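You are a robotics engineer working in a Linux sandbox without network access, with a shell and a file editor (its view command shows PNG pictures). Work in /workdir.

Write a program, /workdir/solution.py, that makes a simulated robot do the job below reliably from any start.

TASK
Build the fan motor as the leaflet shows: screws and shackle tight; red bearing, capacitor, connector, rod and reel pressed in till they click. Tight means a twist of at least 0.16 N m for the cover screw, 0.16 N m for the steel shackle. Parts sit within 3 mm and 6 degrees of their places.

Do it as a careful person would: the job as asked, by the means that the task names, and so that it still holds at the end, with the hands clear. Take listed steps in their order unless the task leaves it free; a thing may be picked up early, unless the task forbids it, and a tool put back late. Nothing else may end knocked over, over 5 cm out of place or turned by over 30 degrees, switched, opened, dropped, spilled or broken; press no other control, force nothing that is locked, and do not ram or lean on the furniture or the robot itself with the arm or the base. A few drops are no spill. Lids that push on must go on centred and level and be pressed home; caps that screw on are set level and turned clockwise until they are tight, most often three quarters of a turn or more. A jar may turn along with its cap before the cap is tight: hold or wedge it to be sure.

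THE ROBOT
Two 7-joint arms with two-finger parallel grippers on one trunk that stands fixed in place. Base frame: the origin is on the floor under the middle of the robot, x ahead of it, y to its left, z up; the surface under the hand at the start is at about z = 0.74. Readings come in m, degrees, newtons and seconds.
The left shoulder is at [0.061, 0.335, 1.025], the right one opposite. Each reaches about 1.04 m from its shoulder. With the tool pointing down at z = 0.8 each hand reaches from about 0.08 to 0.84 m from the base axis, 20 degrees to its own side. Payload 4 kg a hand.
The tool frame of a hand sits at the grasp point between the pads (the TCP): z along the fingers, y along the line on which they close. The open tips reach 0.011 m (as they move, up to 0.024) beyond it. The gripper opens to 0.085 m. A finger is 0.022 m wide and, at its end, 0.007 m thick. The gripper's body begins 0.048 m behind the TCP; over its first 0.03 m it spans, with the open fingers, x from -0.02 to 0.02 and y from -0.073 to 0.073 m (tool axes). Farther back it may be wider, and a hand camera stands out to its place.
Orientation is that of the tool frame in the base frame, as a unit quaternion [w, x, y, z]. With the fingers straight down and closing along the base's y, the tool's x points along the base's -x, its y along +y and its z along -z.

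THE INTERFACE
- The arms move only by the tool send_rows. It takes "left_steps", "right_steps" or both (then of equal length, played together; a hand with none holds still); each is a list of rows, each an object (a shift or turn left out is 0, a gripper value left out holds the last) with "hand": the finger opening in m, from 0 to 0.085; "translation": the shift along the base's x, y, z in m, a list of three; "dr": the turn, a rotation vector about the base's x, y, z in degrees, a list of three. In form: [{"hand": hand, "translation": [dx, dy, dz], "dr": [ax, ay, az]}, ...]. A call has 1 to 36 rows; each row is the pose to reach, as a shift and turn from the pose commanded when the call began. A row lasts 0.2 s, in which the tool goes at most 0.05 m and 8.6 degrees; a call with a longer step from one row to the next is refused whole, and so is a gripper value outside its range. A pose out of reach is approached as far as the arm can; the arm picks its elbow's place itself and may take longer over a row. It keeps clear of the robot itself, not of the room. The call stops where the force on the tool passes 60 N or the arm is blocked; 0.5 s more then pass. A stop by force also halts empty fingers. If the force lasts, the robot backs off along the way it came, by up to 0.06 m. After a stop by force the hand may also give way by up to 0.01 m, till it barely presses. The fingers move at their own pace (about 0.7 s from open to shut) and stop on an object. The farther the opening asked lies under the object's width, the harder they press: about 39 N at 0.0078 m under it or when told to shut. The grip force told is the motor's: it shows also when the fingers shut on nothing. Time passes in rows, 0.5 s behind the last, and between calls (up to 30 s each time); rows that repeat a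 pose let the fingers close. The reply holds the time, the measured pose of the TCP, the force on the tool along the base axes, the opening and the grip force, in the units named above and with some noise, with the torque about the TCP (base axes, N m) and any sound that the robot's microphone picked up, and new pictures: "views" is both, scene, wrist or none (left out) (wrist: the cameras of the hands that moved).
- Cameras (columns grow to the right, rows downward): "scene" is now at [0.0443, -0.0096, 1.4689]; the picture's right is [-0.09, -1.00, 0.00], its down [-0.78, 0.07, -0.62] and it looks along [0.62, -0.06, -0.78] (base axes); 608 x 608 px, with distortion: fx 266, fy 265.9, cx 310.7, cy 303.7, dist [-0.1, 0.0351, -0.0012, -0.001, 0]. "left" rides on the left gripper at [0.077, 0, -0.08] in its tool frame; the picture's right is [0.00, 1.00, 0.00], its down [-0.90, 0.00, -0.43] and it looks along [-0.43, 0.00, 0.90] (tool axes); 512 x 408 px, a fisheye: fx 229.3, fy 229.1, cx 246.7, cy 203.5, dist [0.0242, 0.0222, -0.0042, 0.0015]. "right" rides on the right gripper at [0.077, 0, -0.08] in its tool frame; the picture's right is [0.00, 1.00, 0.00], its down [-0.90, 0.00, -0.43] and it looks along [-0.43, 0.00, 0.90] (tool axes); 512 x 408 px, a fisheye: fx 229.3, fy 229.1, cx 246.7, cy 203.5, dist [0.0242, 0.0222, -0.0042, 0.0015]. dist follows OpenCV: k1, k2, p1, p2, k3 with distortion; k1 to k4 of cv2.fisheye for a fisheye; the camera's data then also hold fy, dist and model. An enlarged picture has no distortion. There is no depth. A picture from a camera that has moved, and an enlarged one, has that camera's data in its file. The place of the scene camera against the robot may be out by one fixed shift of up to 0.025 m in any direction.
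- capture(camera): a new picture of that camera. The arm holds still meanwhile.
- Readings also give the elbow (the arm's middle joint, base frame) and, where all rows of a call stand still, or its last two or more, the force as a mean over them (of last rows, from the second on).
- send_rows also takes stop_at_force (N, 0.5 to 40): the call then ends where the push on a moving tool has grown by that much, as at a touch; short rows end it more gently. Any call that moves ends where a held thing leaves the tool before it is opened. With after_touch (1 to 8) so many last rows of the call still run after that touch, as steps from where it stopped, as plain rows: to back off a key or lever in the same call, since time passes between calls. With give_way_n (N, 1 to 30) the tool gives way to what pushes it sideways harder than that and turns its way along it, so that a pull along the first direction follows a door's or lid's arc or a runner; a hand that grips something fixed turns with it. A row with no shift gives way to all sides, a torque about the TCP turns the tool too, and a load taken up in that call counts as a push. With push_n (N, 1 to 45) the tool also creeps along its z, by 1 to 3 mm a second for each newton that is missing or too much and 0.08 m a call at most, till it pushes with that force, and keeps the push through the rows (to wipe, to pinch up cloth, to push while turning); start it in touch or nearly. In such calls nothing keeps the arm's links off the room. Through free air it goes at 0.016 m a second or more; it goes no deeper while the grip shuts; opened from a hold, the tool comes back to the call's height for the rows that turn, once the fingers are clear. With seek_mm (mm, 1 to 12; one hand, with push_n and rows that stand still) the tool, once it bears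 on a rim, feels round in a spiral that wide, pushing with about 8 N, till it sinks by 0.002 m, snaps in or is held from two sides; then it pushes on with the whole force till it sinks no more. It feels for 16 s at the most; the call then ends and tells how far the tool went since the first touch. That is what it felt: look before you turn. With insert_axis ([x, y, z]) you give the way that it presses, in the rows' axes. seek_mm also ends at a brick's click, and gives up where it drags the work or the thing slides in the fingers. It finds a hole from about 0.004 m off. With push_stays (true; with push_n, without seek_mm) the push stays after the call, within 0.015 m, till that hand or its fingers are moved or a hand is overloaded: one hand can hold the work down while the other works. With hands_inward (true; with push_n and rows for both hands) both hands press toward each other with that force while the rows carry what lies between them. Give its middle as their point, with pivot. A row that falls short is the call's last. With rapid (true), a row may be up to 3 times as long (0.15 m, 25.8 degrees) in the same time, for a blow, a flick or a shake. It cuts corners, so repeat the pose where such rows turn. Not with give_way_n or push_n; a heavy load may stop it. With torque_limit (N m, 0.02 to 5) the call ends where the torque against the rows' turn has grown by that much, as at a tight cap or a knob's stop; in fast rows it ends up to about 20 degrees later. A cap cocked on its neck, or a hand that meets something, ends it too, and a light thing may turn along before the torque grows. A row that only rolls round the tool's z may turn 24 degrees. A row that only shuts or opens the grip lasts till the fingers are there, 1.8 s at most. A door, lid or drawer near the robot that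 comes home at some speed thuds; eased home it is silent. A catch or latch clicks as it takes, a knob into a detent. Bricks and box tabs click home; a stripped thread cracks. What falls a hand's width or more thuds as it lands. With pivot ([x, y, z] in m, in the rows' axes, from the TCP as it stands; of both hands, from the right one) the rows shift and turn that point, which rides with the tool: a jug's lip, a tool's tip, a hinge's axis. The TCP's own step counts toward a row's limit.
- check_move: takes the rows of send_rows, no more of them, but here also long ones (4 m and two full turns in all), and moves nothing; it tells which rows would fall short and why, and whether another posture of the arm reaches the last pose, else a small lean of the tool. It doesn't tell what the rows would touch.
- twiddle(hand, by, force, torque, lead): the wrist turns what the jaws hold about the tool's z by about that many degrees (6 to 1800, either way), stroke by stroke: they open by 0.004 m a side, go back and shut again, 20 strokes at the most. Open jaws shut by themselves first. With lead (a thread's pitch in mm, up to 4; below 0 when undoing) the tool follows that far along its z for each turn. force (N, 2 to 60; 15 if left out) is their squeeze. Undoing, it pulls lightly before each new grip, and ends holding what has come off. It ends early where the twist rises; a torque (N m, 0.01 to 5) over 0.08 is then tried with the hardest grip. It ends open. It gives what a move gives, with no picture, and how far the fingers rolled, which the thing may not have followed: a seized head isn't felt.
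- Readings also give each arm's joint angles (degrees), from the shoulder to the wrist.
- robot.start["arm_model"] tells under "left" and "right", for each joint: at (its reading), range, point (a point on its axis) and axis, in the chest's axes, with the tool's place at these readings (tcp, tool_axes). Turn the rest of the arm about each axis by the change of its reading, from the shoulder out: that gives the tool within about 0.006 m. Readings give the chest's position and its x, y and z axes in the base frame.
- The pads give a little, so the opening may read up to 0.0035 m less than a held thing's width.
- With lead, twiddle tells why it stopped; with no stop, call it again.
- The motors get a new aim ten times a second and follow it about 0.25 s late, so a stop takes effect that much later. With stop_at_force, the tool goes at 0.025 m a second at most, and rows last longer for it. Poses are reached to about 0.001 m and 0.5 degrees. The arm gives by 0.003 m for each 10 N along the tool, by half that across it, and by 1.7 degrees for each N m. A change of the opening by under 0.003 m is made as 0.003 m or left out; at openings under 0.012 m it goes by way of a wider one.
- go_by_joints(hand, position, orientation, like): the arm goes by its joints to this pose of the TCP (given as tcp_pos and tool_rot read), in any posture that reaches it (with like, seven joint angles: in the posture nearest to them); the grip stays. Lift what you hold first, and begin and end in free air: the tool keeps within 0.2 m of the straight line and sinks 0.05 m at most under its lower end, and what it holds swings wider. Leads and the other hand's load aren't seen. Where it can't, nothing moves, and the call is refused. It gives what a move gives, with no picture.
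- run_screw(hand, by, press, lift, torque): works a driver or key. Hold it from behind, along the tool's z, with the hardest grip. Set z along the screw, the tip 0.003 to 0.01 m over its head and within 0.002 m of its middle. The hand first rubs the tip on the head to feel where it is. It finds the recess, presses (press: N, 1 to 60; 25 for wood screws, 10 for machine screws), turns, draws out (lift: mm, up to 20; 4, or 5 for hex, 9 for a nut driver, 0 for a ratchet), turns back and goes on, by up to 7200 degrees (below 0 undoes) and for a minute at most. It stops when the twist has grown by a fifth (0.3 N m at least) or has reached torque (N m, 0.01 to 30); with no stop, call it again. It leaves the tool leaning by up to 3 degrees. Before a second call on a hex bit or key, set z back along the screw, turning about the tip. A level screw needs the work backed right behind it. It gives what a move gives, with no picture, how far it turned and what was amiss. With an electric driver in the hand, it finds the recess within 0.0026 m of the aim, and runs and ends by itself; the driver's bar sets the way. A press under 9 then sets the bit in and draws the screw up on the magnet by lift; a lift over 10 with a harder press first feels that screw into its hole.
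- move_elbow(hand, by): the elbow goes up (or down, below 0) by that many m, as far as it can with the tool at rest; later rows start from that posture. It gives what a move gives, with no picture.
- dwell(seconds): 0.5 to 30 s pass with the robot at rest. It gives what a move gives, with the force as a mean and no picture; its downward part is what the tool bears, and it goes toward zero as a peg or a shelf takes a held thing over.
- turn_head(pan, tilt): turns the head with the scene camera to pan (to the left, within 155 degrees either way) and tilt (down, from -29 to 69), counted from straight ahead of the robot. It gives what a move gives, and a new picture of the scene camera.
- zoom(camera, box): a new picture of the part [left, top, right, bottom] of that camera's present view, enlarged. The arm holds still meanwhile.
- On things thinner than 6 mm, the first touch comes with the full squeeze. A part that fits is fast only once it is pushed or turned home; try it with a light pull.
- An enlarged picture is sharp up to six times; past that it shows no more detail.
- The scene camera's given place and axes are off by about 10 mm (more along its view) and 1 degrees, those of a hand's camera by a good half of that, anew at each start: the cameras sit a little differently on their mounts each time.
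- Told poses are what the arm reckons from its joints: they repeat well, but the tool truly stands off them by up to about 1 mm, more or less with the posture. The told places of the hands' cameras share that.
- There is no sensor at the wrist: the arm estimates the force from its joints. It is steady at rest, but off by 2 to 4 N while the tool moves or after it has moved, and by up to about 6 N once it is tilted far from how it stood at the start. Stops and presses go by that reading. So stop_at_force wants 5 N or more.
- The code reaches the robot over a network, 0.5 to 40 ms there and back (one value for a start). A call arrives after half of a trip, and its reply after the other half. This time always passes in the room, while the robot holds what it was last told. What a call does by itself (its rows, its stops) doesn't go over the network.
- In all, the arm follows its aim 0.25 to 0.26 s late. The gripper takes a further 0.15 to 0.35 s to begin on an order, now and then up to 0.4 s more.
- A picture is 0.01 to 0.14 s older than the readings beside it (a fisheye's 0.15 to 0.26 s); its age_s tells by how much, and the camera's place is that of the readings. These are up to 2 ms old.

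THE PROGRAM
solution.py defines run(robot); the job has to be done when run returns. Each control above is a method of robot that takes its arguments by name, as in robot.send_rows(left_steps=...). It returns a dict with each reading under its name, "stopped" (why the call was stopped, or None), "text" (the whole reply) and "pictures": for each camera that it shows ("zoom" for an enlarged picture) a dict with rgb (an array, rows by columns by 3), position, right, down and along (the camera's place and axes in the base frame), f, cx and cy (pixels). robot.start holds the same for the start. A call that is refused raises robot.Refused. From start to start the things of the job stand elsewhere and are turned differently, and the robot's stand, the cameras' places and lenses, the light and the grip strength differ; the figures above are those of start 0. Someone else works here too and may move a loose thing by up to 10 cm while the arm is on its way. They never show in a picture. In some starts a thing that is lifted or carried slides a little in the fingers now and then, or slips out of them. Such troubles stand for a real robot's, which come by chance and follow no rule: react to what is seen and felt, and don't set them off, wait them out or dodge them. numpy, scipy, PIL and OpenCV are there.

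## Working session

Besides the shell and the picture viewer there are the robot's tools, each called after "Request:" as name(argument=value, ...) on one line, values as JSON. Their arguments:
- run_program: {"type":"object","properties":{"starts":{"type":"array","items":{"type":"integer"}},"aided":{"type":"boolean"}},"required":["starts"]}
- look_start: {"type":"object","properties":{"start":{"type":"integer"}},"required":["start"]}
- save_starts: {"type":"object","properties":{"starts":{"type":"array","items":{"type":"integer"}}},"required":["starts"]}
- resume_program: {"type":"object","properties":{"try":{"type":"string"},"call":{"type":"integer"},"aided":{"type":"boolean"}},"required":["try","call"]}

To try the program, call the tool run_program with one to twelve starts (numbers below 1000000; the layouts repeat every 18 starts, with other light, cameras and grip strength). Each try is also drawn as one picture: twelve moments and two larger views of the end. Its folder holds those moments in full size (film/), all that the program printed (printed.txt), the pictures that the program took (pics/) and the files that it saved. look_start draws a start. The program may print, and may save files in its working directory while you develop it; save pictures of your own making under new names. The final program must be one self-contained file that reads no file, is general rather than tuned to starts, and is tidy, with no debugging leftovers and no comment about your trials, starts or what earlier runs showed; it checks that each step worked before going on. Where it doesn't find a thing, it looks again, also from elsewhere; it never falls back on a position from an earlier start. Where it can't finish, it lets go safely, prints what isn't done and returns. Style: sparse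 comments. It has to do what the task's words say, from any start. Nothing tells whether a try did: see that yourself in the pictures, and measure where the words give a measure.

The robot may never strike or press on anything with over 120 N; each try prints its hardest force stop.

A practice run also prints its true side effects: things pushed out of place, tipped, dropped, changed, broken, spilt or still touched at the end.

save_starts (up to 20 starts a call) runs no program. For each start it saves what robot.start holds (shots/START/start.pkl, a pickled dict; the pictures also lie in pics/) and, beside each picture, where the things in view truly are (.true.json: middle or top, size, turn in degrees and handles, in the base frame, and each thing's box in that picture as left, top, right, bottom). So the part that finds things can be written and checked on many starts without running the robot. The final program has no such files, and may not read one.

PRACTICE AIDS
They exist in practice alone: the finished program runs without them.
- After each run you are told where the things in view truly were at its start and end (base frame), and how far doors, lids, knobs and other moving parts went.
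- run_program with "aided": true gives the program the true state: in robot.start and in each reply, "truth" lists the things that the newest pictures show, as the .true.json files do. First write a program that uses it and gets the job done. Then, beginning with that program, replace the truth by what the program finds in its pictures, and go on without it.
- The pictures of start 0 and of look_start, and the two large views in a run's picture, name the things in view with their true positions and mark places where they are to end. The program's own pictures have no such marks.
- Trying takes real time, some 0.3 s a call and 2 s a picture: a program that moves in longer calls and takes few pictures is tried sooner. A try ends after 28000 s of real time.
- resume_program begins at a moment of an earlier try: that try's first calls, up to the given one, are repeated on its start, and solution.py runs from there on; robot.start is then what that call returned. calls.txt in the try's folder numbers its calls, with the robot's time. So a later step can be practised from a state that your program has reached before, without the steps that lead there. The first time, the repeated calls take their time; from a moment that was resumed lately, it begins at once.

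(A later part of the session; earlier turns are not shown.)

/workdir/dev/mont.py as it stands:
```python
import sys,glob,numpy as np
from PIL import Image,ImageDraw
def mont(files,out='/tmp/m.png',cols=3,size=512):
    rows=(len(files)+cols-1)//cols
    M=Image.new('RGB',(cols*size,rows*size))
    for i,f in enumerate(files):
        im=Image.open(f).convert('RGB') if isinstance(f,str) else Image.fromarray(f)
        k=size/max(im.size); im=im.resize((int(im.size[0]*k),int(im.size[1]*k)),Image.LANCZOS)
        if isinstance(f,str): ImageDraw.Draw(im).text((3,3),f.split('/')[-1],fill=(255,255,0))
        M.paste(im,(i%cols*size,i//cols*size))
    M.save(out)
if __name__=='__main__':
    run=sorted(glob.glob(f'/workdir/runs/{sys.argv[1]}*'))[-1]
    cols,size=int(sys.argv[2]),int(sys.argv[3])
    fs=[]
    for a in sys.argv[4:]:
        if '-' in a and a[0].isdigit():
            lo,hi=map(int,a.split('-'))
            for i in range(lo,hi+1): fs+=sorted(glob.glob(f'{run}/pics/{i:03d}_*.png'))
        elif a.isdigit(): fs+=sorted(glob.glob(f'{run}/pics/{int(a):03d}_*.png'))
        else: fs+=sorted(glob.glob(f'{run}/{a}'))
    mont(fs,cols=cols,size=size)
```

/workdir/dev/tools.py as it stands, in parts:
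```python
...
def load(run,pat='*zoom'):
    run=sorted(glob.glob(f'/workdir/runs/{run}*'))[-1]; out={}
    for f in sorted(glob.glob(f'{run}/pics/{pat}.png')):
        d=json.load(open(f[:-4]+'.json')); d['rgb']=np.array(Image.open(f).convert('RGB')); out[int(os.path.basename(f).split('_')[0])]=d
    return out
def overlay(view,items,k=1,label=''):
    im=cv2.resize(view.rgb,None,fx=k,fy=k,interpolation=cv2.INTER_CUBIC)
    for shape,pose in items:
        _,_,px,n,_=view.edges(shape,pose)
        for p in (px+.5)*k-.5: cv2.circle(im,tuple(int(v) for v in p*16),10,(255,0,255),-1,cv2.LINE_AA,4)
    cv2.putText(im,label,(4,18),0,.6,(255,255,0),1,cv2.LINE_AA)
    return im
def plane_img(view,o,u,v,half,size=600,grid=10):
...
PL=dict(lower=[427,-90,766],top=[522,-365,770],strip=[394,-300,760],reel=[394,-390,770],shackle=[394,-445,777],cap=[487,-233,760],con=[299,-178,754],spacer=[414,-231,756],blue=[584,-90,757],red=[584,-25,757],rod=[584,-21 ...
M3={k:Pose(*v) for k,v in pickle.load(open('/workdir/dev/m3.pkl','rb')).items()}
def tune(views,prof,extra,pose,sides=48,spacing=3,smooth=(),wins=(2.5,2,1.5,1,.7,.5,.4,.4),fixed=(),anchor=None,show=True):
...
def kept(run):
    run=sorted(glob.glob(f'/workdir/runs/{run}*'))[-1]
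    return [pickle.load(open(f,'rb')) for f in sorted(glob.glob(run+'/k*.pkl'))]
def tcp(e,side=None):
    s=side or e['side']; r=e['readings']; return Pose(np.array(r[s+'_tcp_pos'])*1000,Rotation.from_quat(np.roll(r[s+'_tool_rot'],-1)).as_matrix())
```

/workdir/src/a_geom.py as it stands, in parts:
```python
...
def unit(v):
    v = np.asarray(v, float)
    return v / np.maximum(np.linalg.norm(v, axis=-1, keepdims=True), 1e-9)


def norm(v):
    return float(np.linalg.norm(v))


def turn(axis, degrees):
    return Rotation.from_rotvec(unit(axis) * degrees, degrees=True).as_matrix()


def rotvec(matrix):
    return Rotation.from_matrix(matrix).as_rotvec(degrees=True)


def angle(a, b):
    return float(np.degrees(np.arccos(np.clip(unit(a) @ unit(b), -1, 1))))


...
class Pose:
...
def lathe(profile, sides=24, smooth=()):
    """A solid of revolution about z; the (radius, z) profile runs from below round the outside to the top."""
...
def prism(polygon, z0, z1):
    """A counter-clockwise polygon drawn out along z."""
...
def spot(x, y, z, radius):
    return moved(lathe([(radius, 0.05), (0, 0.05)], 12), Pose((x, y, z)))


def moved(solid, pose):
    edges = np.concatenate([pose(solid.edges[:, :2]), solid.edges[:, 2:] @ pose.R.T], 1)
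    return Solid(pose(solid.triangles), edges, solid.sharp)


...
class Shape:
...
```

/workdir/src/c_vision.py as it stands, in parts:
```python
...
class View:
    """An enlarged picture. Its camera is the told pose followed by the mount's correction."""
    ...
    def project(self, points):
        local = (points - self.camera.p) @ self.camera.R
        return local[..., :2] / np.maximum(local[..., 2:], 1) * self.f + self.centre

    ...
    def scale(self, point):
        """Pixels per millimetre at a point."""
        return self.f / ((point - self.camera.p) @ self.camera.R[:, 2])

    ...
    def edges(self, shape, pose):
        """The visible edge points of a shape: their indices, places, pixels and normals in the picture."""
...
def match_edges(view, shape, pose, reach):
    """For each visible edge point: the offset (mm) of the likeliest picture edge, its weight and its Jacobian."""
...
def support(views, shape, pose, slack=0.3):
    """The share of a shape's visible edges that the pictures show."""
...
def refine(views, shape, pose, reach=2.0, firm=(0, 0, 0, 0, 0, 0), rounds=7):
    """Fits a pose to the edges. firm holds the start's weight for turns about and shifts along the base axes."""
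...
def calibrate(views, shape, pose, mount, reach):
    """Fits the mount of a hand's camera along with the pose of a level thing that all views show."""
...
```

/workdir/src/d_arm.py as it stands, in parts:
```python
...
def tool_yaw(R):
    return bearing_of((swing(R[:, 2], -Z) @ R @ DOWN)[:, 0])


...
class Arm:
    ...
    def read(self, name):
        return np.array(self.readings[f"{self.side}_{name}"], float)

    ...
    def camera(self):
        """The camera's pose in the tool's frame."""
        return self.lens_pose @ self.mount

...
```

View /tmp/m1.png

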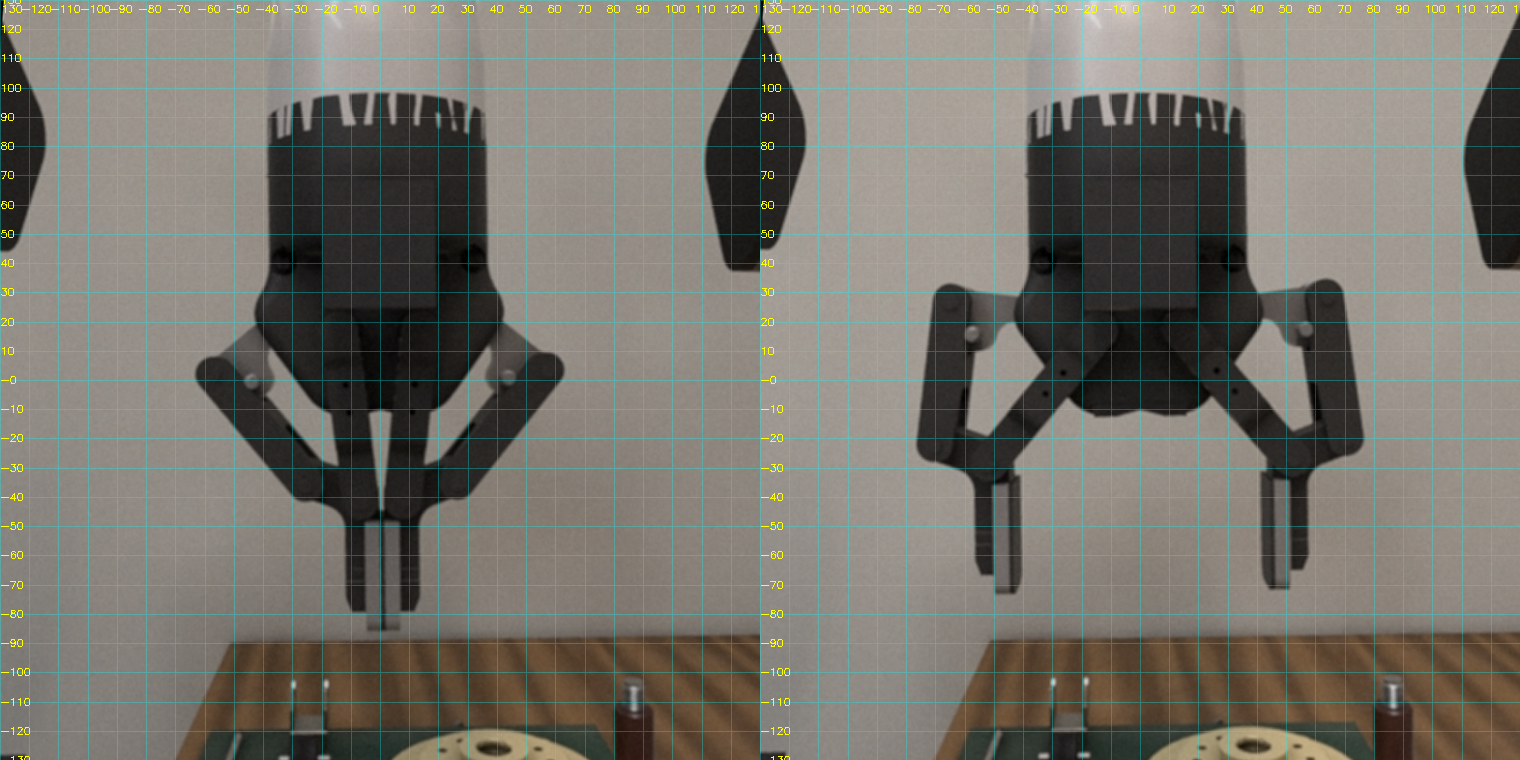

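View /tmp/m2.png

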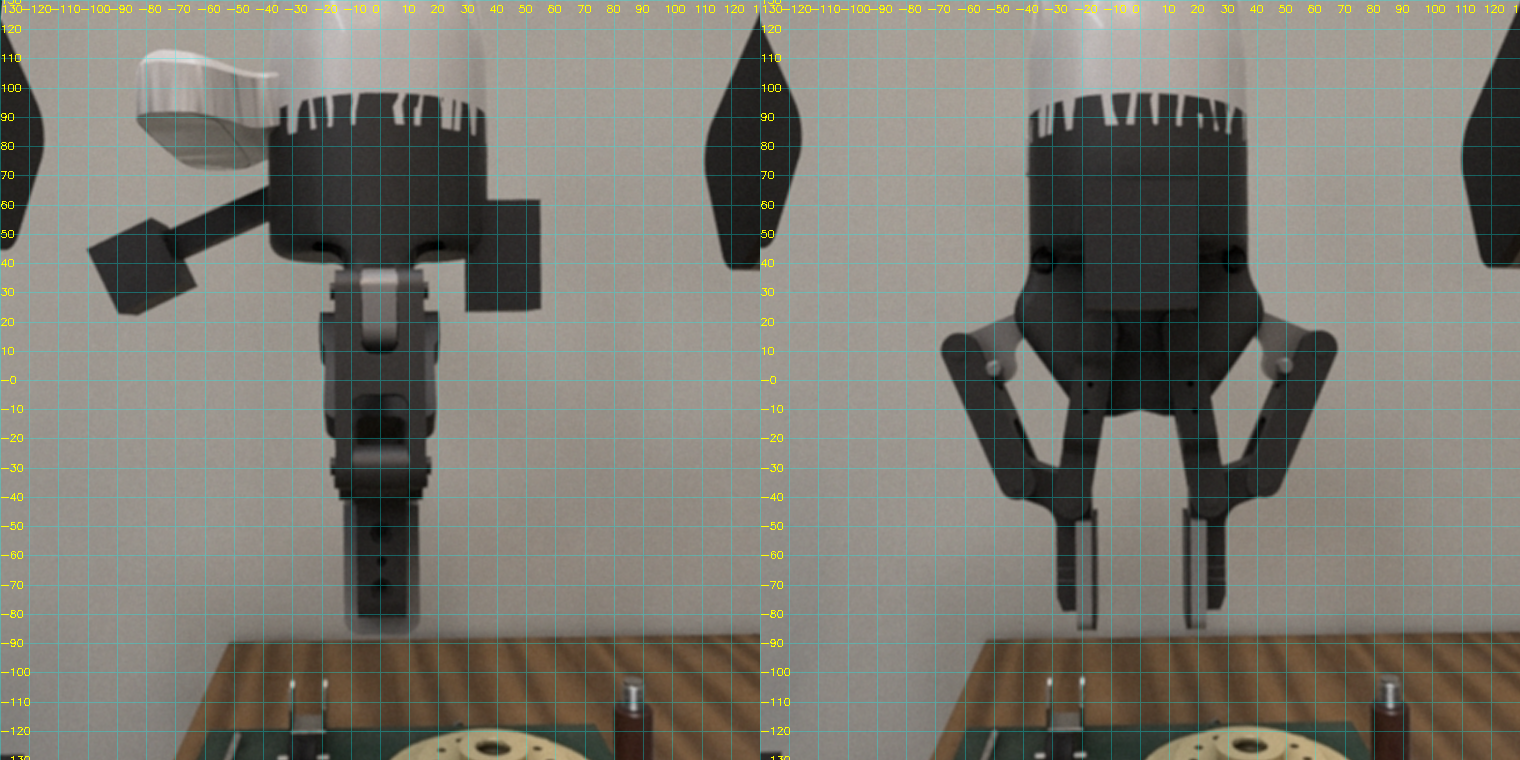

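View /tmp/m.png

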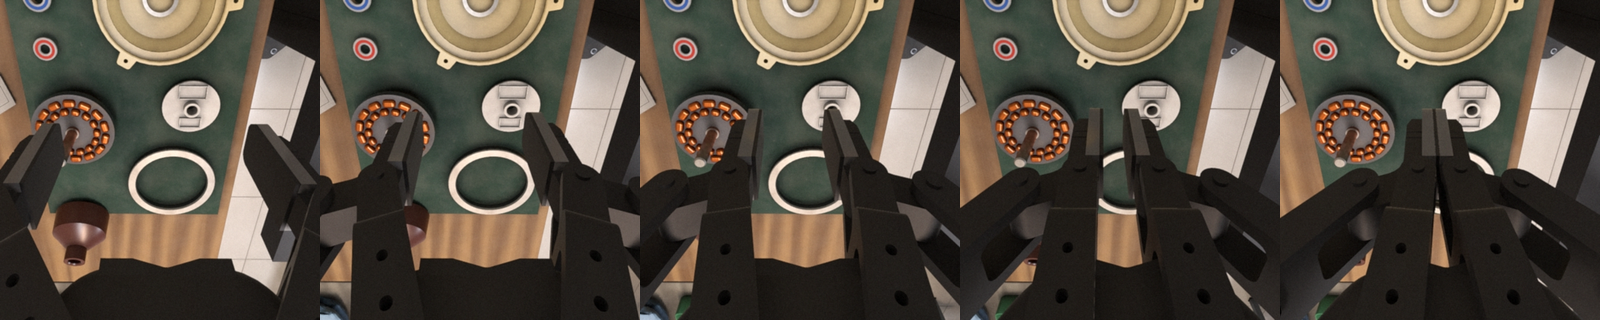

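```bash
cd /workdir; cat > /tmp/a.py <<'E'
exec(open('/workdir/dev/tools.py').read())
K=kept('006')
prof=[(0,0),(52,0),(78.5,19),(78.6,29),(75.3,29),(74,27.5),(74,21.5),(63.6,21.5),(50.1,4),(22,4),(22,8.8),(17,8.8),(16.3,4),(0,4)]
def ears(z0,z1): 
    return [moved(s,Pose(R=turn(Z,a))) for a in (180,60,-60) for s in (prism([(77,-11.6),(92,-9.3),(93,-8),(93,8),(92,9.3),(77,11.6)],z0,z1),spot(84.3,0,z1,2.6))]
for hand in ('right','left'):
    E=[e for e in K if e['tag']=='cal' and e['side']==hand]
    m=M3[hand]; V=[View(e['pic'],m) for e in E]; pose=Pose((433.3,-89.5,751.7))
    S=Shape(3,lathe(prof,48),*ears(19,29))
    for it in range(2):
        pose,m=calibrate(V,S,pose,m,2.5); print(hand,pose.p,pose.yaw,m.p,rotvec(m.R))
    for v,e in zip(V,E):
        q=refine([v],S,pose,1,firm=(1e4,1e4,0,0,0,1e4)); q2=refine([v],S,pose,1); print(q.p-pose.p,round(q.yaw-pose.yaw,2),round(support([v],S,q),2),q2.p-pose.p,rotvec(q2.R@pose.R.T),tcp(e).p.round(),round(tool_yaw(tcp(e).R)))
    M3[hand]=m
    if hand=='right': tune(V,prof,ears(19,29),pose,fixed=(1,),wins=(.7,.5,.4,.4))
pickle.dump({k:(v.p,v.R) for k,v in M3.items()},open('/workdir/dev/m3.pkl','wb'))
E
python3 /tmp/a.py
```

```text
right [433.05 -90.25 752.53] 0.09276541183562582 [-7.68  8.37 -0.74] [-0.21  0.44 -0.26]
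right [433.05 -90.25 752.53] 0.0918054844281682 [-7.68  8.37 -0.74] [-0.21  0.44 -0.25]
[0.05 0.16 0.  ] 0.1 0.51 [ 0.07  0.2  -0.04] [ 0.46 -0.24  0.12] [397. -83. 930.] 0
[ 0.75  1.06 -0.  ] -0.11 0.38 [ 1.09  0.84 -0.75] [ 0.37 -0.31  0.06] [398.  35. 930.] 0
[ 0.   -0.88  0.  ] 0.27 0.49 [ 0.08 -0.87  0.08] [ 0.05 -0.3   0.15] [ 397. -205.  931.] 0
[ 0.81  0.2  -0.  ] 0.24 0.51 [ 0.84  0.32 -0.53] [ 0.62 -0.37  0.15] [484. -84. 929.] 0
[-0.08 -0.04  0.  ] 0.08 0.51 [-0.29 -0.05  0.43] [ 0.14 -0.04  0.08] [ 341.  -86. 1027.] 0
[0.28 0.32 0.  ] 0.03 0.56 [ 0.32  0.42 -0.05] [0.45 0.07 0.04] [ 408. -121.  930.] 60
[0.25 0.05 0.  ] -0.13 0.55 [ 0.2   0.09 -0.07] [ 0.13  0.43 -0.04] [ 448. -128.  930.] 120
[0.24 0.51 0.  ] -0.05 0.49 [0.17 0.47 0.1 ] [-0.28  0.39  0.04] [473. -96. 930.] -180
[0.38 0.44 0.  ] 0.25 0.34 [0.4  0.74 0.66] [-0.25  0.44  0.17] [472.   5. 930.] -180
[-0.05 -0.28  0.  ] -0.02 0.45 [-0.02 -0.43  0.2 ] [-0.54 -0.03  0.07] [458. -58. 930.] -120
[-0.08 -0.19 -0.  ] 0.01 0.56 [-0.14 -0.13 -0.07] [0.47 0.5  0.04] [414. -69. 940.] 120
[-0.18 -0.08  0.  ] 0.09 0.5 [-0.19  0.17 -0.21] [0.32 0.25 0.26] [ 427. -194.  931.] 90
[-0.82  0.69 -0.  ] -0.1 0.46 [-0.57  0.72 -0.22] [ 0.2  -0.05  0.09] [302. -84. 930.] 0
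pose [433.05 -90.24 752.53] (0.00,0.00)[0,0] (52.00,0.00)[0,0] (78.42,18.02)[304,32] (78.75,28.85)[1096,208] (75.17,28.91)[487,94] (73.98,27.68)[834,187] (74.31,20.93)[241,110] (63.67,21.59)[634,139] (50.24,4.06)[265,42] (21.70,2.38)[54,9] (21.96,8.71)[256,36] (17.06,8.64)[215,30] (16.19,2.77)[76,13] (0.00,4.00)[0,0]
left [433.83 -89.55 751.86] 0.3499405526367176 [3.71 2.14 8.25] [-0.22 -0.37 -0.38]
left [433.87 -89.52 751.2 ] 0.3548722111730485 [3.46 2.69 8.62] [-0.03 -0.31 -0.37]
[ 0.14 -0.08  0.  ] 0.07 0.45 [-0.2  -0.31  0.92] [-0.34  0.21 -0.06] [396. -93. 930.] 0
[-0.35  0.32  0.  ] -0.01 0.46 [-0.39  0.44  0.17] [-0.14  0.36 -0.13] [397.  28. 930.] 0
[-0.59 -0.96 -0.  ] -0.15 0.49 [-0.68 -1.08  0.22] [-0.27  0.22  0.01] [ 395. -212.  930.] 0
[ 0.32 -0.05  0.  ] 0.01 0.51 [ 0.3  -0.06  0.27] [-0.01  0.4  -0.01] [484. -92. 930.] 0
[-1.74 -0.22 -0.  ] -0.12 0.48 [-1.68 -0.21 -0.02] [-0.15  0.44 -0.16] [ 339.  -91. 1036.] 0
[ 0.04 -0.06  0.  ] 0.12 0.48 [-0.12  0.11  0.46] [0.03 0.17 0.07] [411. -55. 930.] -60
[-0.01  0.48 -0.  ] -0.09 0.45 [-0.03  0.51 -0.27] [ 0.31  0.07 -0.06] [432. -54. 929.] -91
[-0.18 -0.07  0.  ] -0.05 0.46 [-0.23  0.17  0.64] [ 0.14  0.17 -0.07] [432. -53. 930.] -91
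[ 0.25 -0.09  0.  ] -0.05 0.48 [0.2  0.11 0.44] [ 0.15  0.15 -0.06] [431. -53. 930.] -91
[0.01 0.13 0.  ] -0.03 0.47 [-0.03  0.34  0.48] [ 0.14  0.15 -0.06] [431. -52. 930.] -91
[ 0.22 -0.04  0.  ] -0.05 0.47 [0.16 0.19 0.55] [ 0.16  0.15 -0.08] [430. -53. 930.] -92
[-0.58 -0.34  0.  ] -0.17 0.43 [-0.52  0.26  0.59] [ 0.22  0.3  -0.09] [431.  18. 930.] -90
[-0.22  0.22 -0.  ] -0.06 0.42 [-0.6   0.23  0.34] [-0.27  0.2  -0.09] [296. -92. 931.] 0
```

```bash
cd /workdir; cat > /tmp/a.py <<'E'
exec(open('/workdir/dev/tools.py').read())
from scipy.optimize import least_squares
K=kept('006')
prof=[(0,0),(52,0),(78.5,18.5),(78.7,29),(75.2,29),(74,27.7),(74,21.5),(63.6,21.5),(50.2,4),(22,4),(22,8.7),(17,8.7),(16.3,4),(0,4)]
def ears(z0,z1): 
    return [moved(s,Pose(R=turn(Z,a))) for a in (180,60,-60) for s in (prism([(77,-11.6),(92,-9.3),(93,-8),(93,8),(92,9.3),(77,11.6)],z0,z1),spot(84.3,0,z1,2.6))]
S=Shape(3,lathe(prof,48),*ears(19,29))
for hand in ('right','left'):
    E=[e for e in K if e['tag']=='cal' and e['side']==hand]
    m=M3[hand]; V=[View(e['pic'],m) for e in E]; pose=Pose((433.3,-89.5,752))
    obs=[]
    for v in V:
        q=refine([v],S,pose,2); sh,o,w,pull,pts=match_edges(v,S,q,.5); _,_,px,n,_=v.edges(S,q)
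        k=w>0.8; obs.append((v,S.points[sh][k],(px+n*(o*v.scale(q(S.middle)))[:,None])[k],n[k],v.f,v.centre.copy()))
    for free in ([],[10],[11],[10,11],[10,11,12,13],[10,11,14,15],[10,11,12,13,14,15]):
        idx=list(range(10))+free
        def f(y,per=False):
            x=np.zeros(16); x[idx]=y
            mm=m@Pose(x[3:6],Rotation.from_rotvec(x[:3],degrees=True).as_matrix()); P=Pose(pose.p+x[6:9],turn(Z,x[9])@turn(X,x[14])@turn(Y,x[15])); o=[]
            for v,pts,px,n,f0,c0 in obs:
                v.camera=v.told@mm; v.f=f0*(1+x[11]/100); v.centre=c0+x[12:14]
                o.append(((v.project(P(pts*(1+x[10]/100)))-px)*n).sum(1)/v.scale(P.p))
            return np.concatenate(o)
        r=least_squares(f,np.zeros(len(idx)),loss='soft_l1',f_scale=.2)
        print(hand,free,r.x,'res',np.round(np.mean(abs(r.fun)),3))
E
python3 /tmp/a.py
```

```text
right [] [ 0.08 -0.1   0.05  0.45  0.18 -0.07 -0.14 -0.63 -0.12  0.05] res 0.397
right [10] [-0.01 -0.12  0.04  0.52 -0.23 -1.68 -0.14 -0.7  -0.16  0.05  0.76] res 0.325
right [11] [ 0.02 -0.06  0.04  0.27 -0.03 -2.85 -0.15 -0.63 -0.08  0.06  1.1 ] res 0.387
right [10, 11] [-0.02 -0.11  0.04  0.49 -0.26 -2.34 -0.14 -0.69 -0.16  0.05  0.75  0.27] res 0.324
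right [10, 11, 12, 13] [-0.05 -0.09  0.07  1.28  0.95 -2.5  -0.16 -0.68 -0.1  -0.01  0.63  0.34  2.18  3.32] res 0.315
right [10, 11, 14, 15] [-0.02 -0.1   0.04  0.42 -0.26 -2.56 -0.16 -0.68 -0.16  0.06  0.75  0.37  0.06  0.17] res 0.321
right [10, 11, 12, 13, 14, 15] [-0.05 -0.09  0.06  1.21  1.23 -2.87 -0.19 -0.69 -0.15  0.    0.62  0.51  2.02  3.97 -0.04  0.2 ] res 0.311
left [] [-0.31  0.11  0.09 -0.58 -0.75 -1.24  0.5  -0.05  0.38  0.29] res 0.37
left [10] [-0.41  0.08  0.09 -0.47 -1.11 -2.79  0.5  -0.15  0.47  0.28  0.72] res 0.304
left [11] [-0.37  0.13  0.1  -0.71 -0.93 -4.5   0.49 -0.05  0.5   0.28  1.31] res 0.357
left [10, 11] [-0.41  0.09  0.09 -0.52 -1.08 -4.1   0.5  -0.14  0.48  0.29  0.67  0.57] res 0.301
left [10, 11, 12, 13] [-0.45  0.09  0.09 -1.11 -0.25 -4.22  0.47 -0.15  0.6   0.32  0.58  0.59 -1.5   2.36] res 0.296
left [10, 11, 14, 15] [-0.48  0.04  0.07 -0.25 -1.32 -3.97  0.53 -0.2   0.68  0.28  0.62  0.45 -0.26 -0.06] res 0.294
left [10, 11, 12, 13, 14, 15] [-0.49  0.04  0.07 -0.71 -0.83 -4.1   0.5  -0.19  0.69  0.31  0.58  0.51 -1.07  1.24 -0.21 -0.04] res 0.293
```

```bash
cd /workdir; cat > /tmp/a.py <<'E'
exec(open('/workdir/dev/tools.py').read())
K=kept('006')
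prof=np.array([(0,0),(52,0),(78.5,18.5),(78.7,29),(75.2,29),(74,27.7),(74,21.5),(63.6,21.5),(50.2,4),(22,4),(22,8.7),(17,8.7),(16.3,4),(0,4)])*[1.0075,1]
def ears(z0,z1): 
    return [moved(s,Pose(R=turn(Z,a))) for a in (180,60,-60) for s in (prism([(77,-11.6),(92.6,-9.3),(93.6,-8),(93.6,8),(92.6,9.3),(77,11.6)],z0,z1),spot(85,0,z1,2.6))]
S=Shape(3,lathe(prof,48),*ears(19,29))
for hand in ('left','right'):
    E=[e for e in K if e['tag']=='cal' and e['side']==hand]
    m=M3[hand]; V=[View(e['pic'],m) for e in E]; pose=Pose((433.3,-89.5,752))
    for i in range(2): pose,m=calibrate(V,S,pose,m,2.5)
    print(hand,pose.p,pose.yaw,m.p,rotvec(m.R)); M3[hand]=m
    tune(V,prof,ears(19,29),pose,fixed=(1,),wins=(.7,.5,.4,.4))
pickle.dump({k:(v.p,v.R) for k,v in M3.items()},open('/workdir/dev/m3.pkl','wb'))
D=load('005'); m=M3['right']
def side(d,o,half,m=m,size=512,grid=10):
    v=View(d,m); u=unit(np.cross(np.array(o)-v.camera.p,Z)); return plane_img(v,o,u,Z,half,size,grid)
def top(d,o,half,m=m,size=512,grid=10): return plane_img(View(d,m),o,X,Y,half,size,grid)
mont([side(D[70],[528,-365,752],100),top(D[77],[528,-365,787],100),side(D[67],[584,-215,822],80),
 plane_img(View(D[95],m),[394-13,-445,777],-Y,Z,30,512,5),plane_img(View(D[73],m),[394,-445,777],X,Z,30,512,5),top(D[87],[394,-390,769],25,grid=5)],cols=3)
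mont([side(D[71],[394,-300,760],15,grid=2),top(D[81],[337,-365,767],110),top(D[90],[394,-300,761],50),side(D[65],[584,-25,752],25,grid=5),side(D[64],[584,-90,752],25,grid=5),side(D[30],[414,-231,752],20,grid=5)],cols=3,out='/tmp/m1.png')
E
python3 /tmp/a.py
```

```text
left [433.81 -89.71 752.66] 0.2916576275214234 [3.13 1.76 5.79] [-0.41 -0.26 -0.27]
pose [433.82 -89.72 752.66] (0.00,0.00)[0,0] (52.39,0.00)[0,0] (79.14,18.54)[590,45] (79.27,29.13)[1328,266] (75.69,28.96)[591,86] (74.57,27.60)[980,240] (74.67,21.25)[301,145] (64.11,21.62)[979,184] (50.52,3.92)[242,33] (21.74,2.83)[48,8] (22.07,8.78)[259,42] (17.13,8.79)[196,26] (16.95,2.05)[49,9] (0.00,4.00)[0,0]
right [433.11 -90.25 752.42] 0.1434780808197862 [-7.62  8.38 -2.74] [-0.2   0.41 -0.26]
pose [433.09 -90.26 752.42] (0.00,0.00)[0,0] (52.39,0.00)[0,0] (78.92,17.90)[387,37] (79.29,28.95)[1357,208] (75.63,29.22)[625,124] (74.51,27.75)[1086,218] (74.47,21.34)[238,97] (64.11,21.72)[923,177] (50.57,4.04)[332,51] (21.85,2.79)[51,8] (22.13,8.80)[346,42] (17.15,8.65)[297,37] (16.28,2.72)[69,17] (0.00,4.00)[0,0]
```

View /tmp/m.png

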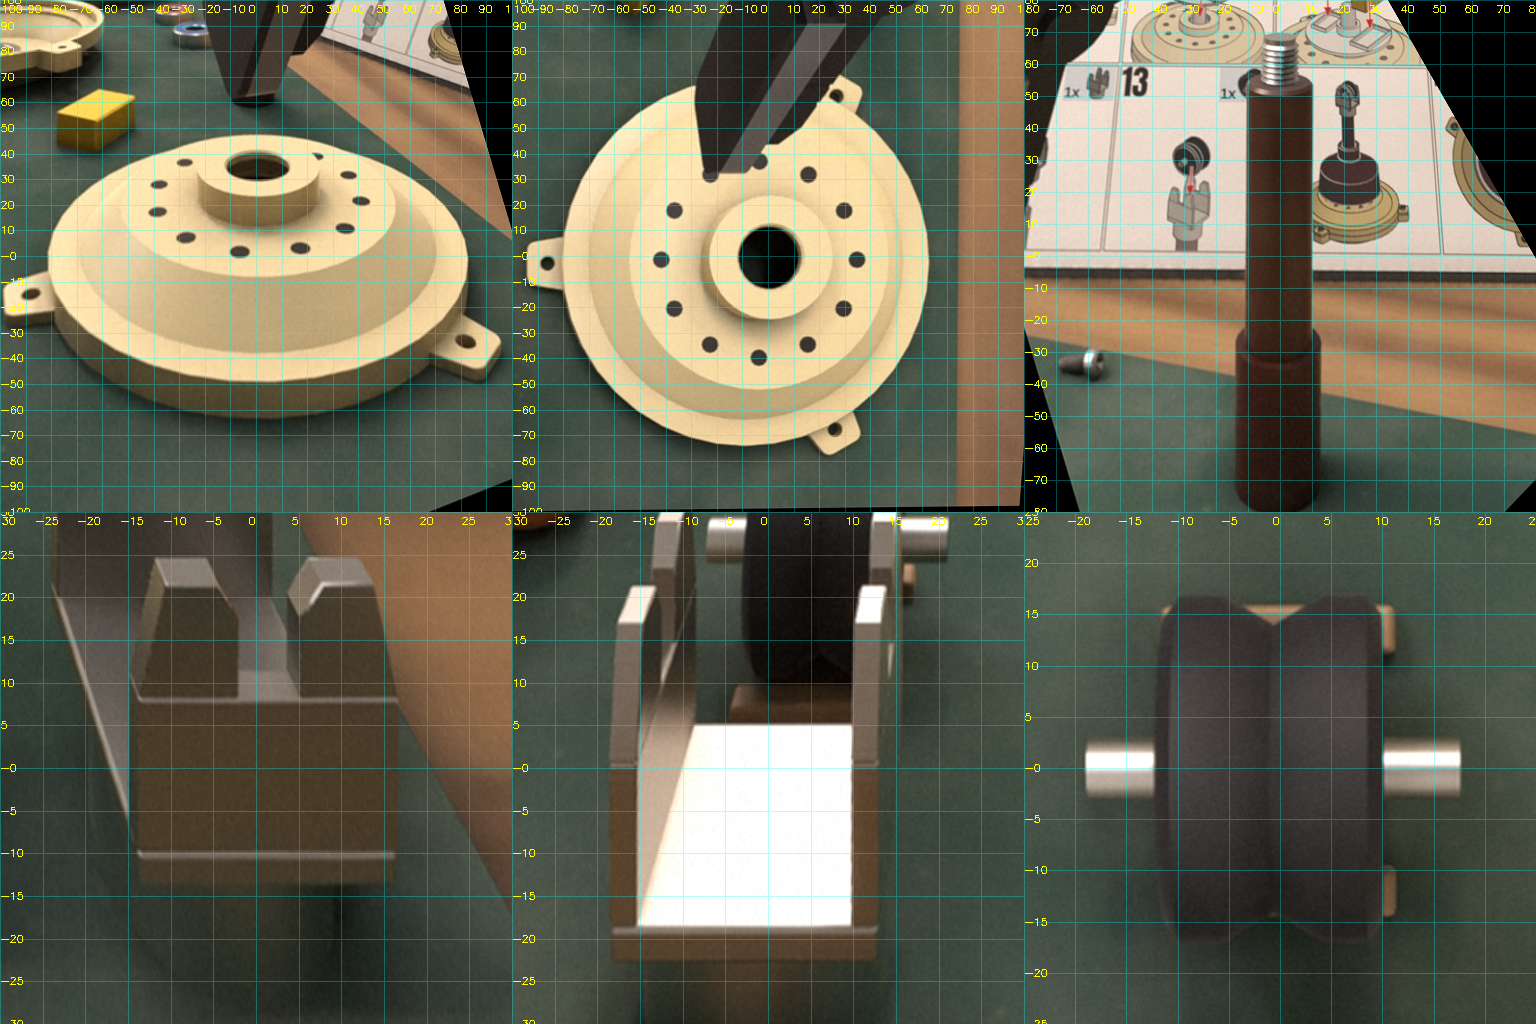

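View /tmp/m1.png

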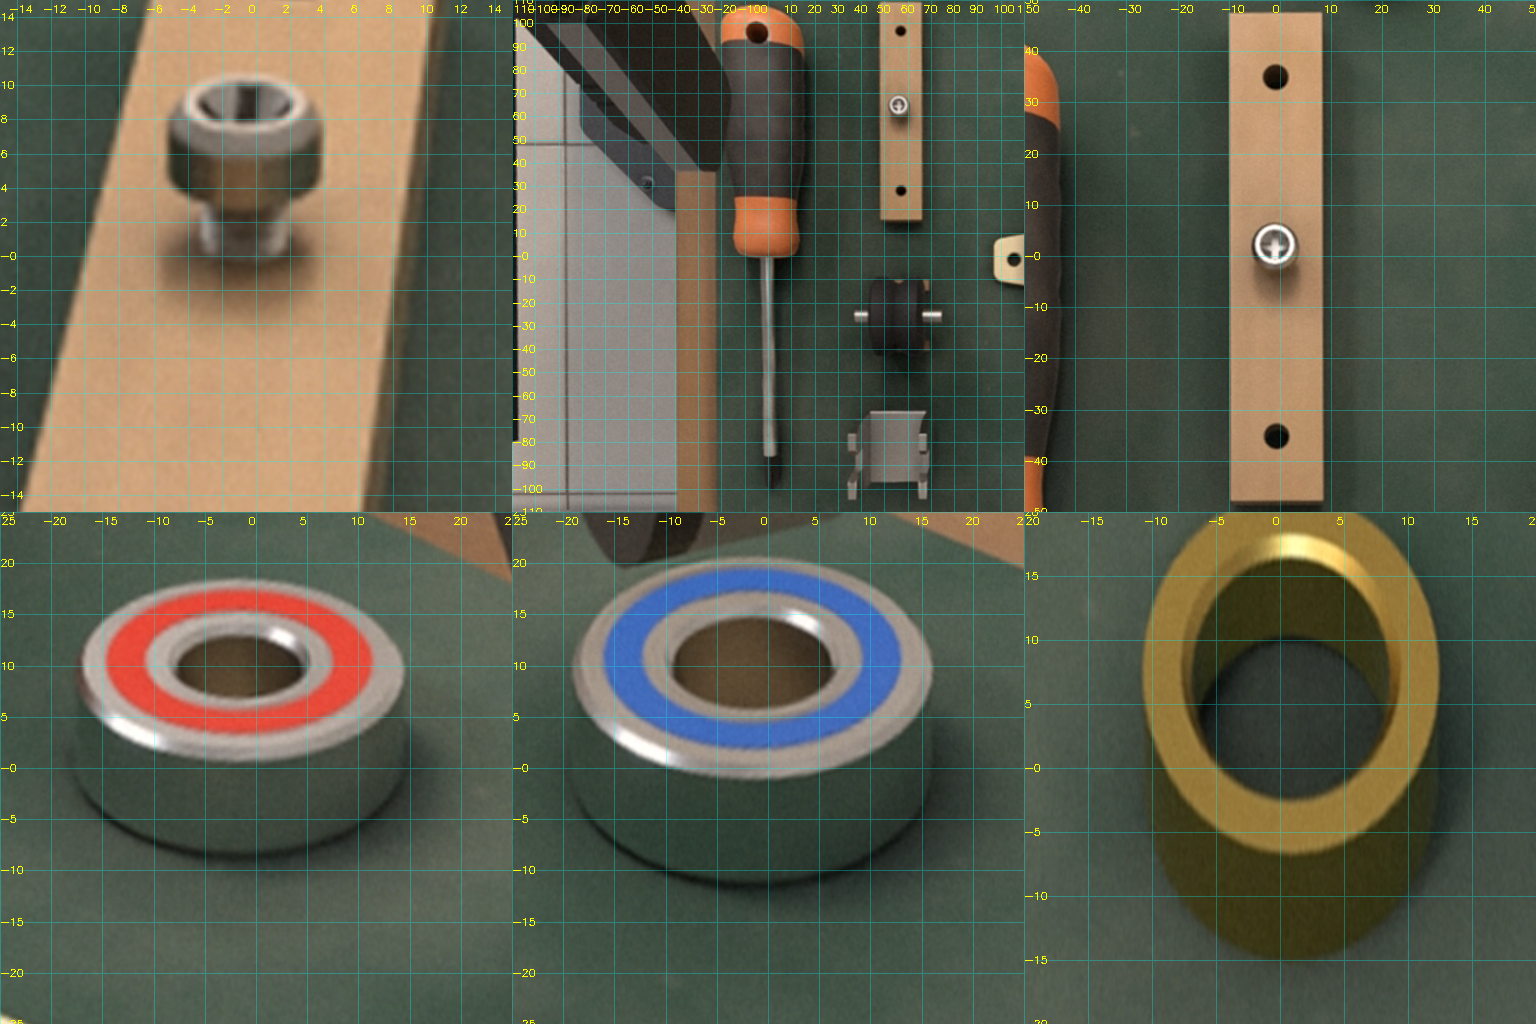

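```bash
cd /workdir; cat >> dev/tools.py <<'E'
def side(d,o,half,m,size=512,grid=10):
    v=View(d,m); u=unit(np.cross(np.array(o)-v.camera.p,Z)); return plane_img(v,o,u,Z,half,size,grid)
def topv(d,o,half,m,size=512,grid=10): return plane_img(View(d,m),o,X,Y,half,size,grid)
E
cat > /tmp/a.py <<'E'
exec(open('/workdir/dev/tools.py').read())
K=kept('006'); m=M3['left']
G={}
for i,e in enumerate(K):
    if e['tag'] in PL:
        v=View(e['pic'],m); print(i,e['tag'],round(angle(PL[e['tag']]-v.camera.p,-Z)),end='; '); G.setdefault(e['tag'],[]).append((angle(PL[e['tag']]-v.camera.p,-Z),e['pic']))
for k in G: G[k].sort(key=lambda t:t[0])
mont([side(G['stator'][-1][1],[554,90,802],70,m),side(G['stator'][-2][1],[554,90,802],70,m),topv(G['stator'][0][1],[554,90,790],70,m),topv(G['bracket'][0][1],[384,60,768],50,m,grid=5),side(G['bracket'][-1][1],[384,60,762],50,m,grid=5),side(G['canopy'][-1][1],[567,315,790],65,m)],cols=3)
E
python3 /tmp/a.py
```

```text
26 bracket 58; 27 stator 62; 28 ring 40; 29 canopy 40; 30 bracket 50; 31 stator 53; 32 ring 30; 33 canopy 28; 34 bracket 24; 35 stator 19; 36 ring 14; 37 canopy 27; 38 bracket 49; 39 stator 69; 40 ring 46; 41 canopy 69; 
```

View /tmp/m.png

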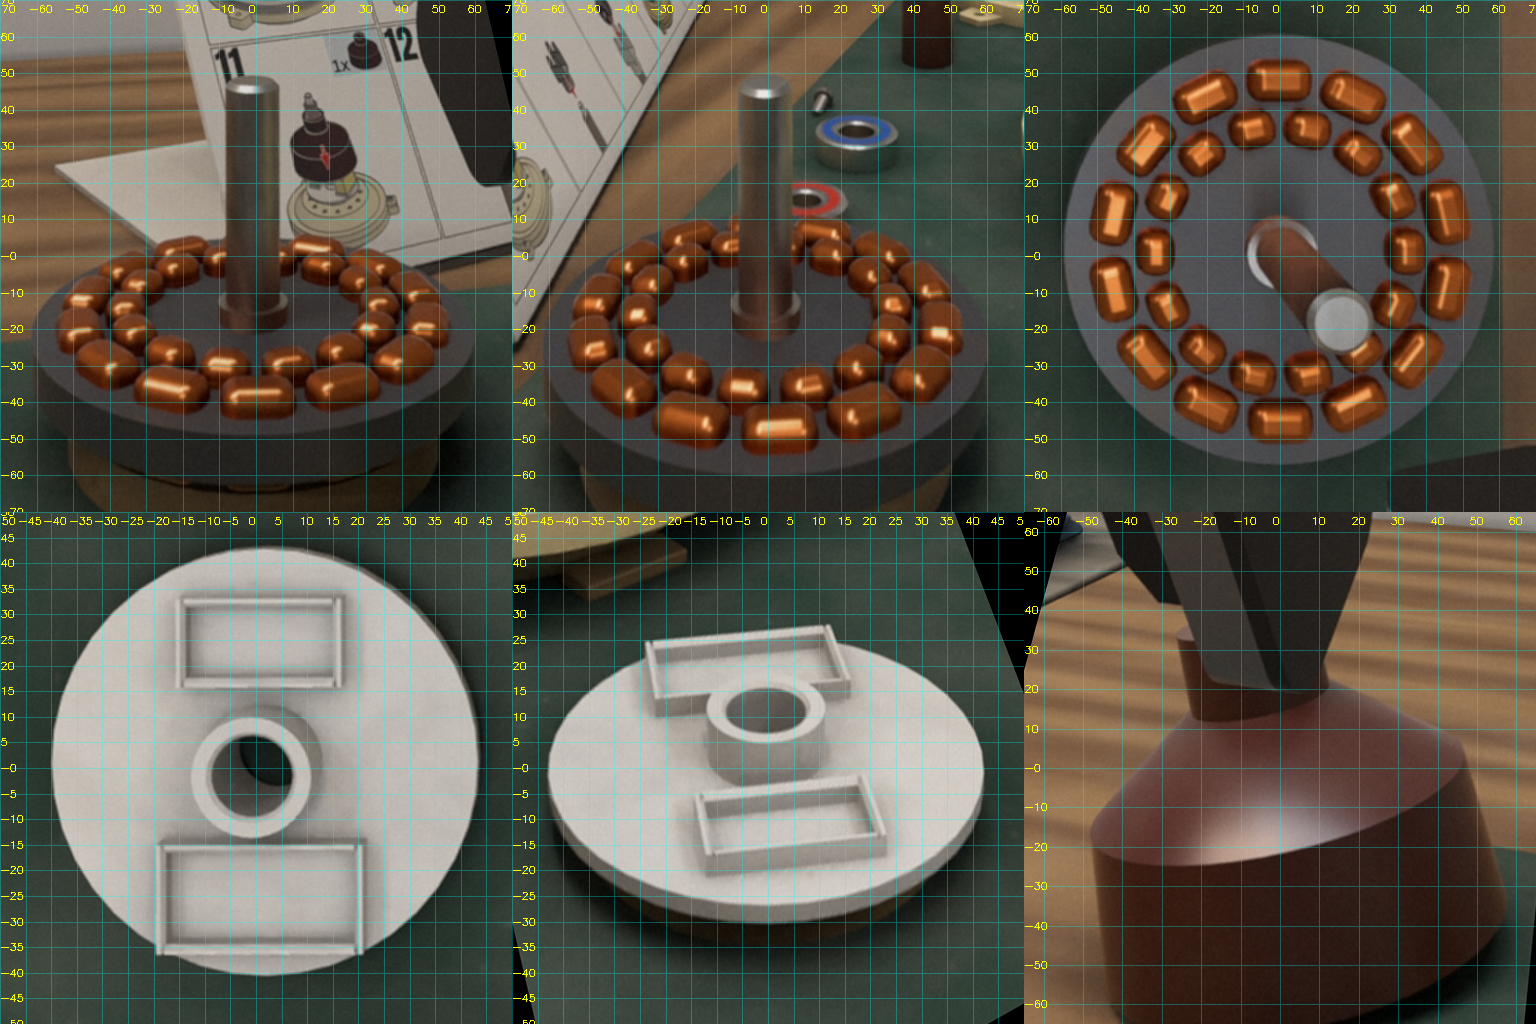

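```bash
cd /workdir; cat > /tmp/a.py <<'E'
exec(open('/workdir/dev/tools.py').read())
K=kept('006'); D=load('005'); D4=load('004')
VV={}
for d in list(D.values())[:-9]+list(D4.values())[:-6]:
    v=View(d,M3['right']); n=min(PL,key=lambda n:norm(v.project(np.array(PL[n],float))-256)); VV.setdefault(n,[]).append(v)
for e in K:
    if e['tag'] in PL: VV.setdefault('L'+e['tag'],[]).append(View(e['pic'],M3['left']))
pickle.dump({k:[(dict(rgb=v.rgb,position=v.told.p/1000,right=v.told.R[:,0],down=v.told.R[:,1],along=v.told.R[:,2],f=v.f,cx=v.centre[0],cy=v.centre[1])) for v in l] for k,l in VV.items()},open('/tmp/vv.pkl','wb'))
def ears(z0,z1): 
    return [moved(s,Pose(R=turn(Z,a))) for a in (180,60,-60) for s in (prism([(77,-11.6),(92.6,-9.3),(93.6,-8),(93.6,8),(92.6,9.3),(77,11.6)],z0,z1),spot(85,0,z1,2.8))]
def tune2(name,prof,extra,pose,sides,sp,firm,smooth=()):
    V=VV[name]; prof=np.array(prof,float)
    for it in range(3):
        S=Shape(sp,lathe(prof,sides,smooth),*extra)
        if it==0: pose=refine(V,S,pose,3,firm=firm)
        W=[]
        for v in V:
            q=refine([v],S,pose,1.5,firm=(1e4,1e4,1e4,0,0,1e4) if firm[0] else (1e4,1e4,1e4,.1,.1,.1))
            v.camera=v.camera+(pose.p-q.p)
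            if support([v],S,pose)>.2: W.append(v)
        print(name,len(W),end=' ') if it==2 else 0
        prof,pose,S=tune(W,prof,extra,pose,sides,sp,smooth,wins=(1.5,1,.7,.5,.4) if sp>1.5 else (.7,.5,.4,.3),show=it==2)
        if not firm[0]: pose=refine(W,S,pose,1)
    W.sort(key=lambda v:angle(pose.p-v.camera.p,-Z))
    return overlay(W[-1],[(S,pose)],1,name)
F=(1e4,1e4,1,0,0,1e4); z=752.4
o=[tune2('top',[(79.2,0),(79.2,10),(69,10),(55,25),(25,25),(25,35),(12.5,35),(12.5,31),(19,31),(19,20),(50,20),(74.5,7),(74.5,0)],ears(0,4)+[spot(40*np.cos(a),40*np.sin(a),25,3.4) for a in np.radians(range(0,360,30))],Pose((528,-365,z)),48,3,F),
tune2('red',[(16,0),(16,9),(15,10),(13.2,10),(9.3,10),(7.3,10),(6.3,9),(6.3,0)],[],Pose((583,-25,z)),32,1,F),
tune2('blue',[(17.5,0),(17.5,10),(16.5,11),(14.6,11),(10.8,11),(8.8,11),(7.8,10),(7.8,0)],[],Pose((583,-90,z)),32,1,F),
tune2('spacer',[(11.3,0),(11.3,8),(8.5,8),(7.8,7.3),(7.8,0)],[],Pose((414,-231,z)),32,1,F),
tune2('rod',[(0,0),(13.3,0),(13.3,42),(10.5,42),(10.5,122),(9.5,123),(6,123),(6,139),(0,139)],[],Pose((583.5,-215,z)),24,2,F),
tune2('Lstator',[(0,0),(6,0),(6,15),(59.5,15),(59.5,29),(9.5,29),(9.5,35),(7.4,35),(7.4,92.5),(6,94),(0,94)],[],Pose((554,90,755)),32,2,F),
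tune2('Lring',[(74,0),(74,14),(61,14),(61,0)],[],Pose((404,210,z)),48,3,F),
tune2('Lcanopy',[(51,0),(51,42),(17,60),(17,78),(11.5,78),(11.5,60),(48,40),(48,0)],[],Pose(np.array([567,315,789])-39*(turn(X,-12)@Z),turn(X,-12)),48,2,(0,0,0,0,0,0)),
tune2('Lbracket',[(11.7,0),(11.7,6),(42,6),(42,9),(11.7,9),(11.7,19),(8,19),(8,0)],[],Pose((385,60.5,754.4)),32,2,F)]
mont(o,cols=3)
E
python3 /tmp/a.py
```

```text
top 8 pose [ 528.59 -364.66  752.4 ] (78.92,-0.36)[291,139] (79.36,10.51)[800,266] (68.02,10.33)[308,89] (53.16,24.21)[348,100] (23.98,24.18)[88,53] (24.17,35.24)[264,122] (12.16,34.76)[130,77] (12.16,32.21)[82,43] (19.00,31.00)[0,0] (19.09,21.29)[21,42] (50.00,20.00)[0,0] (74.50,7.00)[0,0] (74.50,0.00)[0,0]
red 8 pose [582.59 -24.89 752.4 ] (15.86,-0.43)[45,36] (15.95,8.89)[104,74] (15.23,10.08)[120,79] (13.01,9.99)[130,85] (9.20,10.03)[144,102] (6.93,10.02)[76,48] (6.18,9.04)[48,32] (6.26,0.53)[10,5]
blue 7 pose [582.92 -89.48 752.4 ] (17.08,-0.66)[56,40] (17.50,9.92)[190,82] (16.77,11.03)[150,92] (14.53,11.00)[187,86] (10.80,11.01)[195,103] (8.52,11.01)[132,57] (7.75,10.04)[82,37] (8.11,-0.51)[22,10]
spacer 9 pose [ 413.32 -231.21  752.4 ] (11.44,0.21)[108,23] (11.56,8.26)[476,81] (8.53,8.36)[287,46] (7.76,7.22)[156,27] (7.76,1.05)[65,17]
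rod 8 pose [ 584.19 -214.94  752.4 ] (0.00,0.00)[0,0] (13.50,-0.16)[59,27] (13.33,42.94)[77,13] (10.26,42.88)[143,13] (10.11,123.32)[198,36] (10.40,123.82)[165,58] (5.84,123.07)[39,17] (5.71,138.13)[117,73] (0.00,139.00)[0,0]
Lstator 4 pose [555.01  90.29 755.  ] (0.00,0.00)[0,0] (6.00,0.00)[0,0] (6.00,15.00)[0,0] (56.17,13.87)[15,24] (59.86,29.17)[289,149] (9.35,29.31)[17,11] (9.63,34.38)[42,10] (7.23,34.41)[67,6] (7.32,92.99)[58,22] (6.04,94.85)[14,15] (0.00,94.00)[0,0]
Lring 4 pose [403.68 210.2  752.4 ] (72.04,-1.62)[97,20] (73.92,13.31)[657,101] (61.47,14.73)[800,113] (60.36,3.96)[232,52]
Lcanopy 4 pose [566.8  307.14 751.  ] (51.28,-0.80)[186,62] (48.11,35.37)[470,154] (17.76,57.76)[91,18] (18.01,78.13)[305,95] (10.96,76.67)[217,60] (11.52,58.78)[18,8] (48.24,35.06)[282,60] (47.71,-0.26)[6,2]
Lbracket 4 pose [384.63  59.62 754.4 ] (11.70,0.00)[0,0] (11.70,6.00)[0,0] (42.03,5.93)[195,103] (42.39,9.51)[281,132] (11.49,9.36)[36,15] (11.62,18.52)[113,47] (7.78,17.80)[95,39] (7.88,-0.02)[15,2]
```

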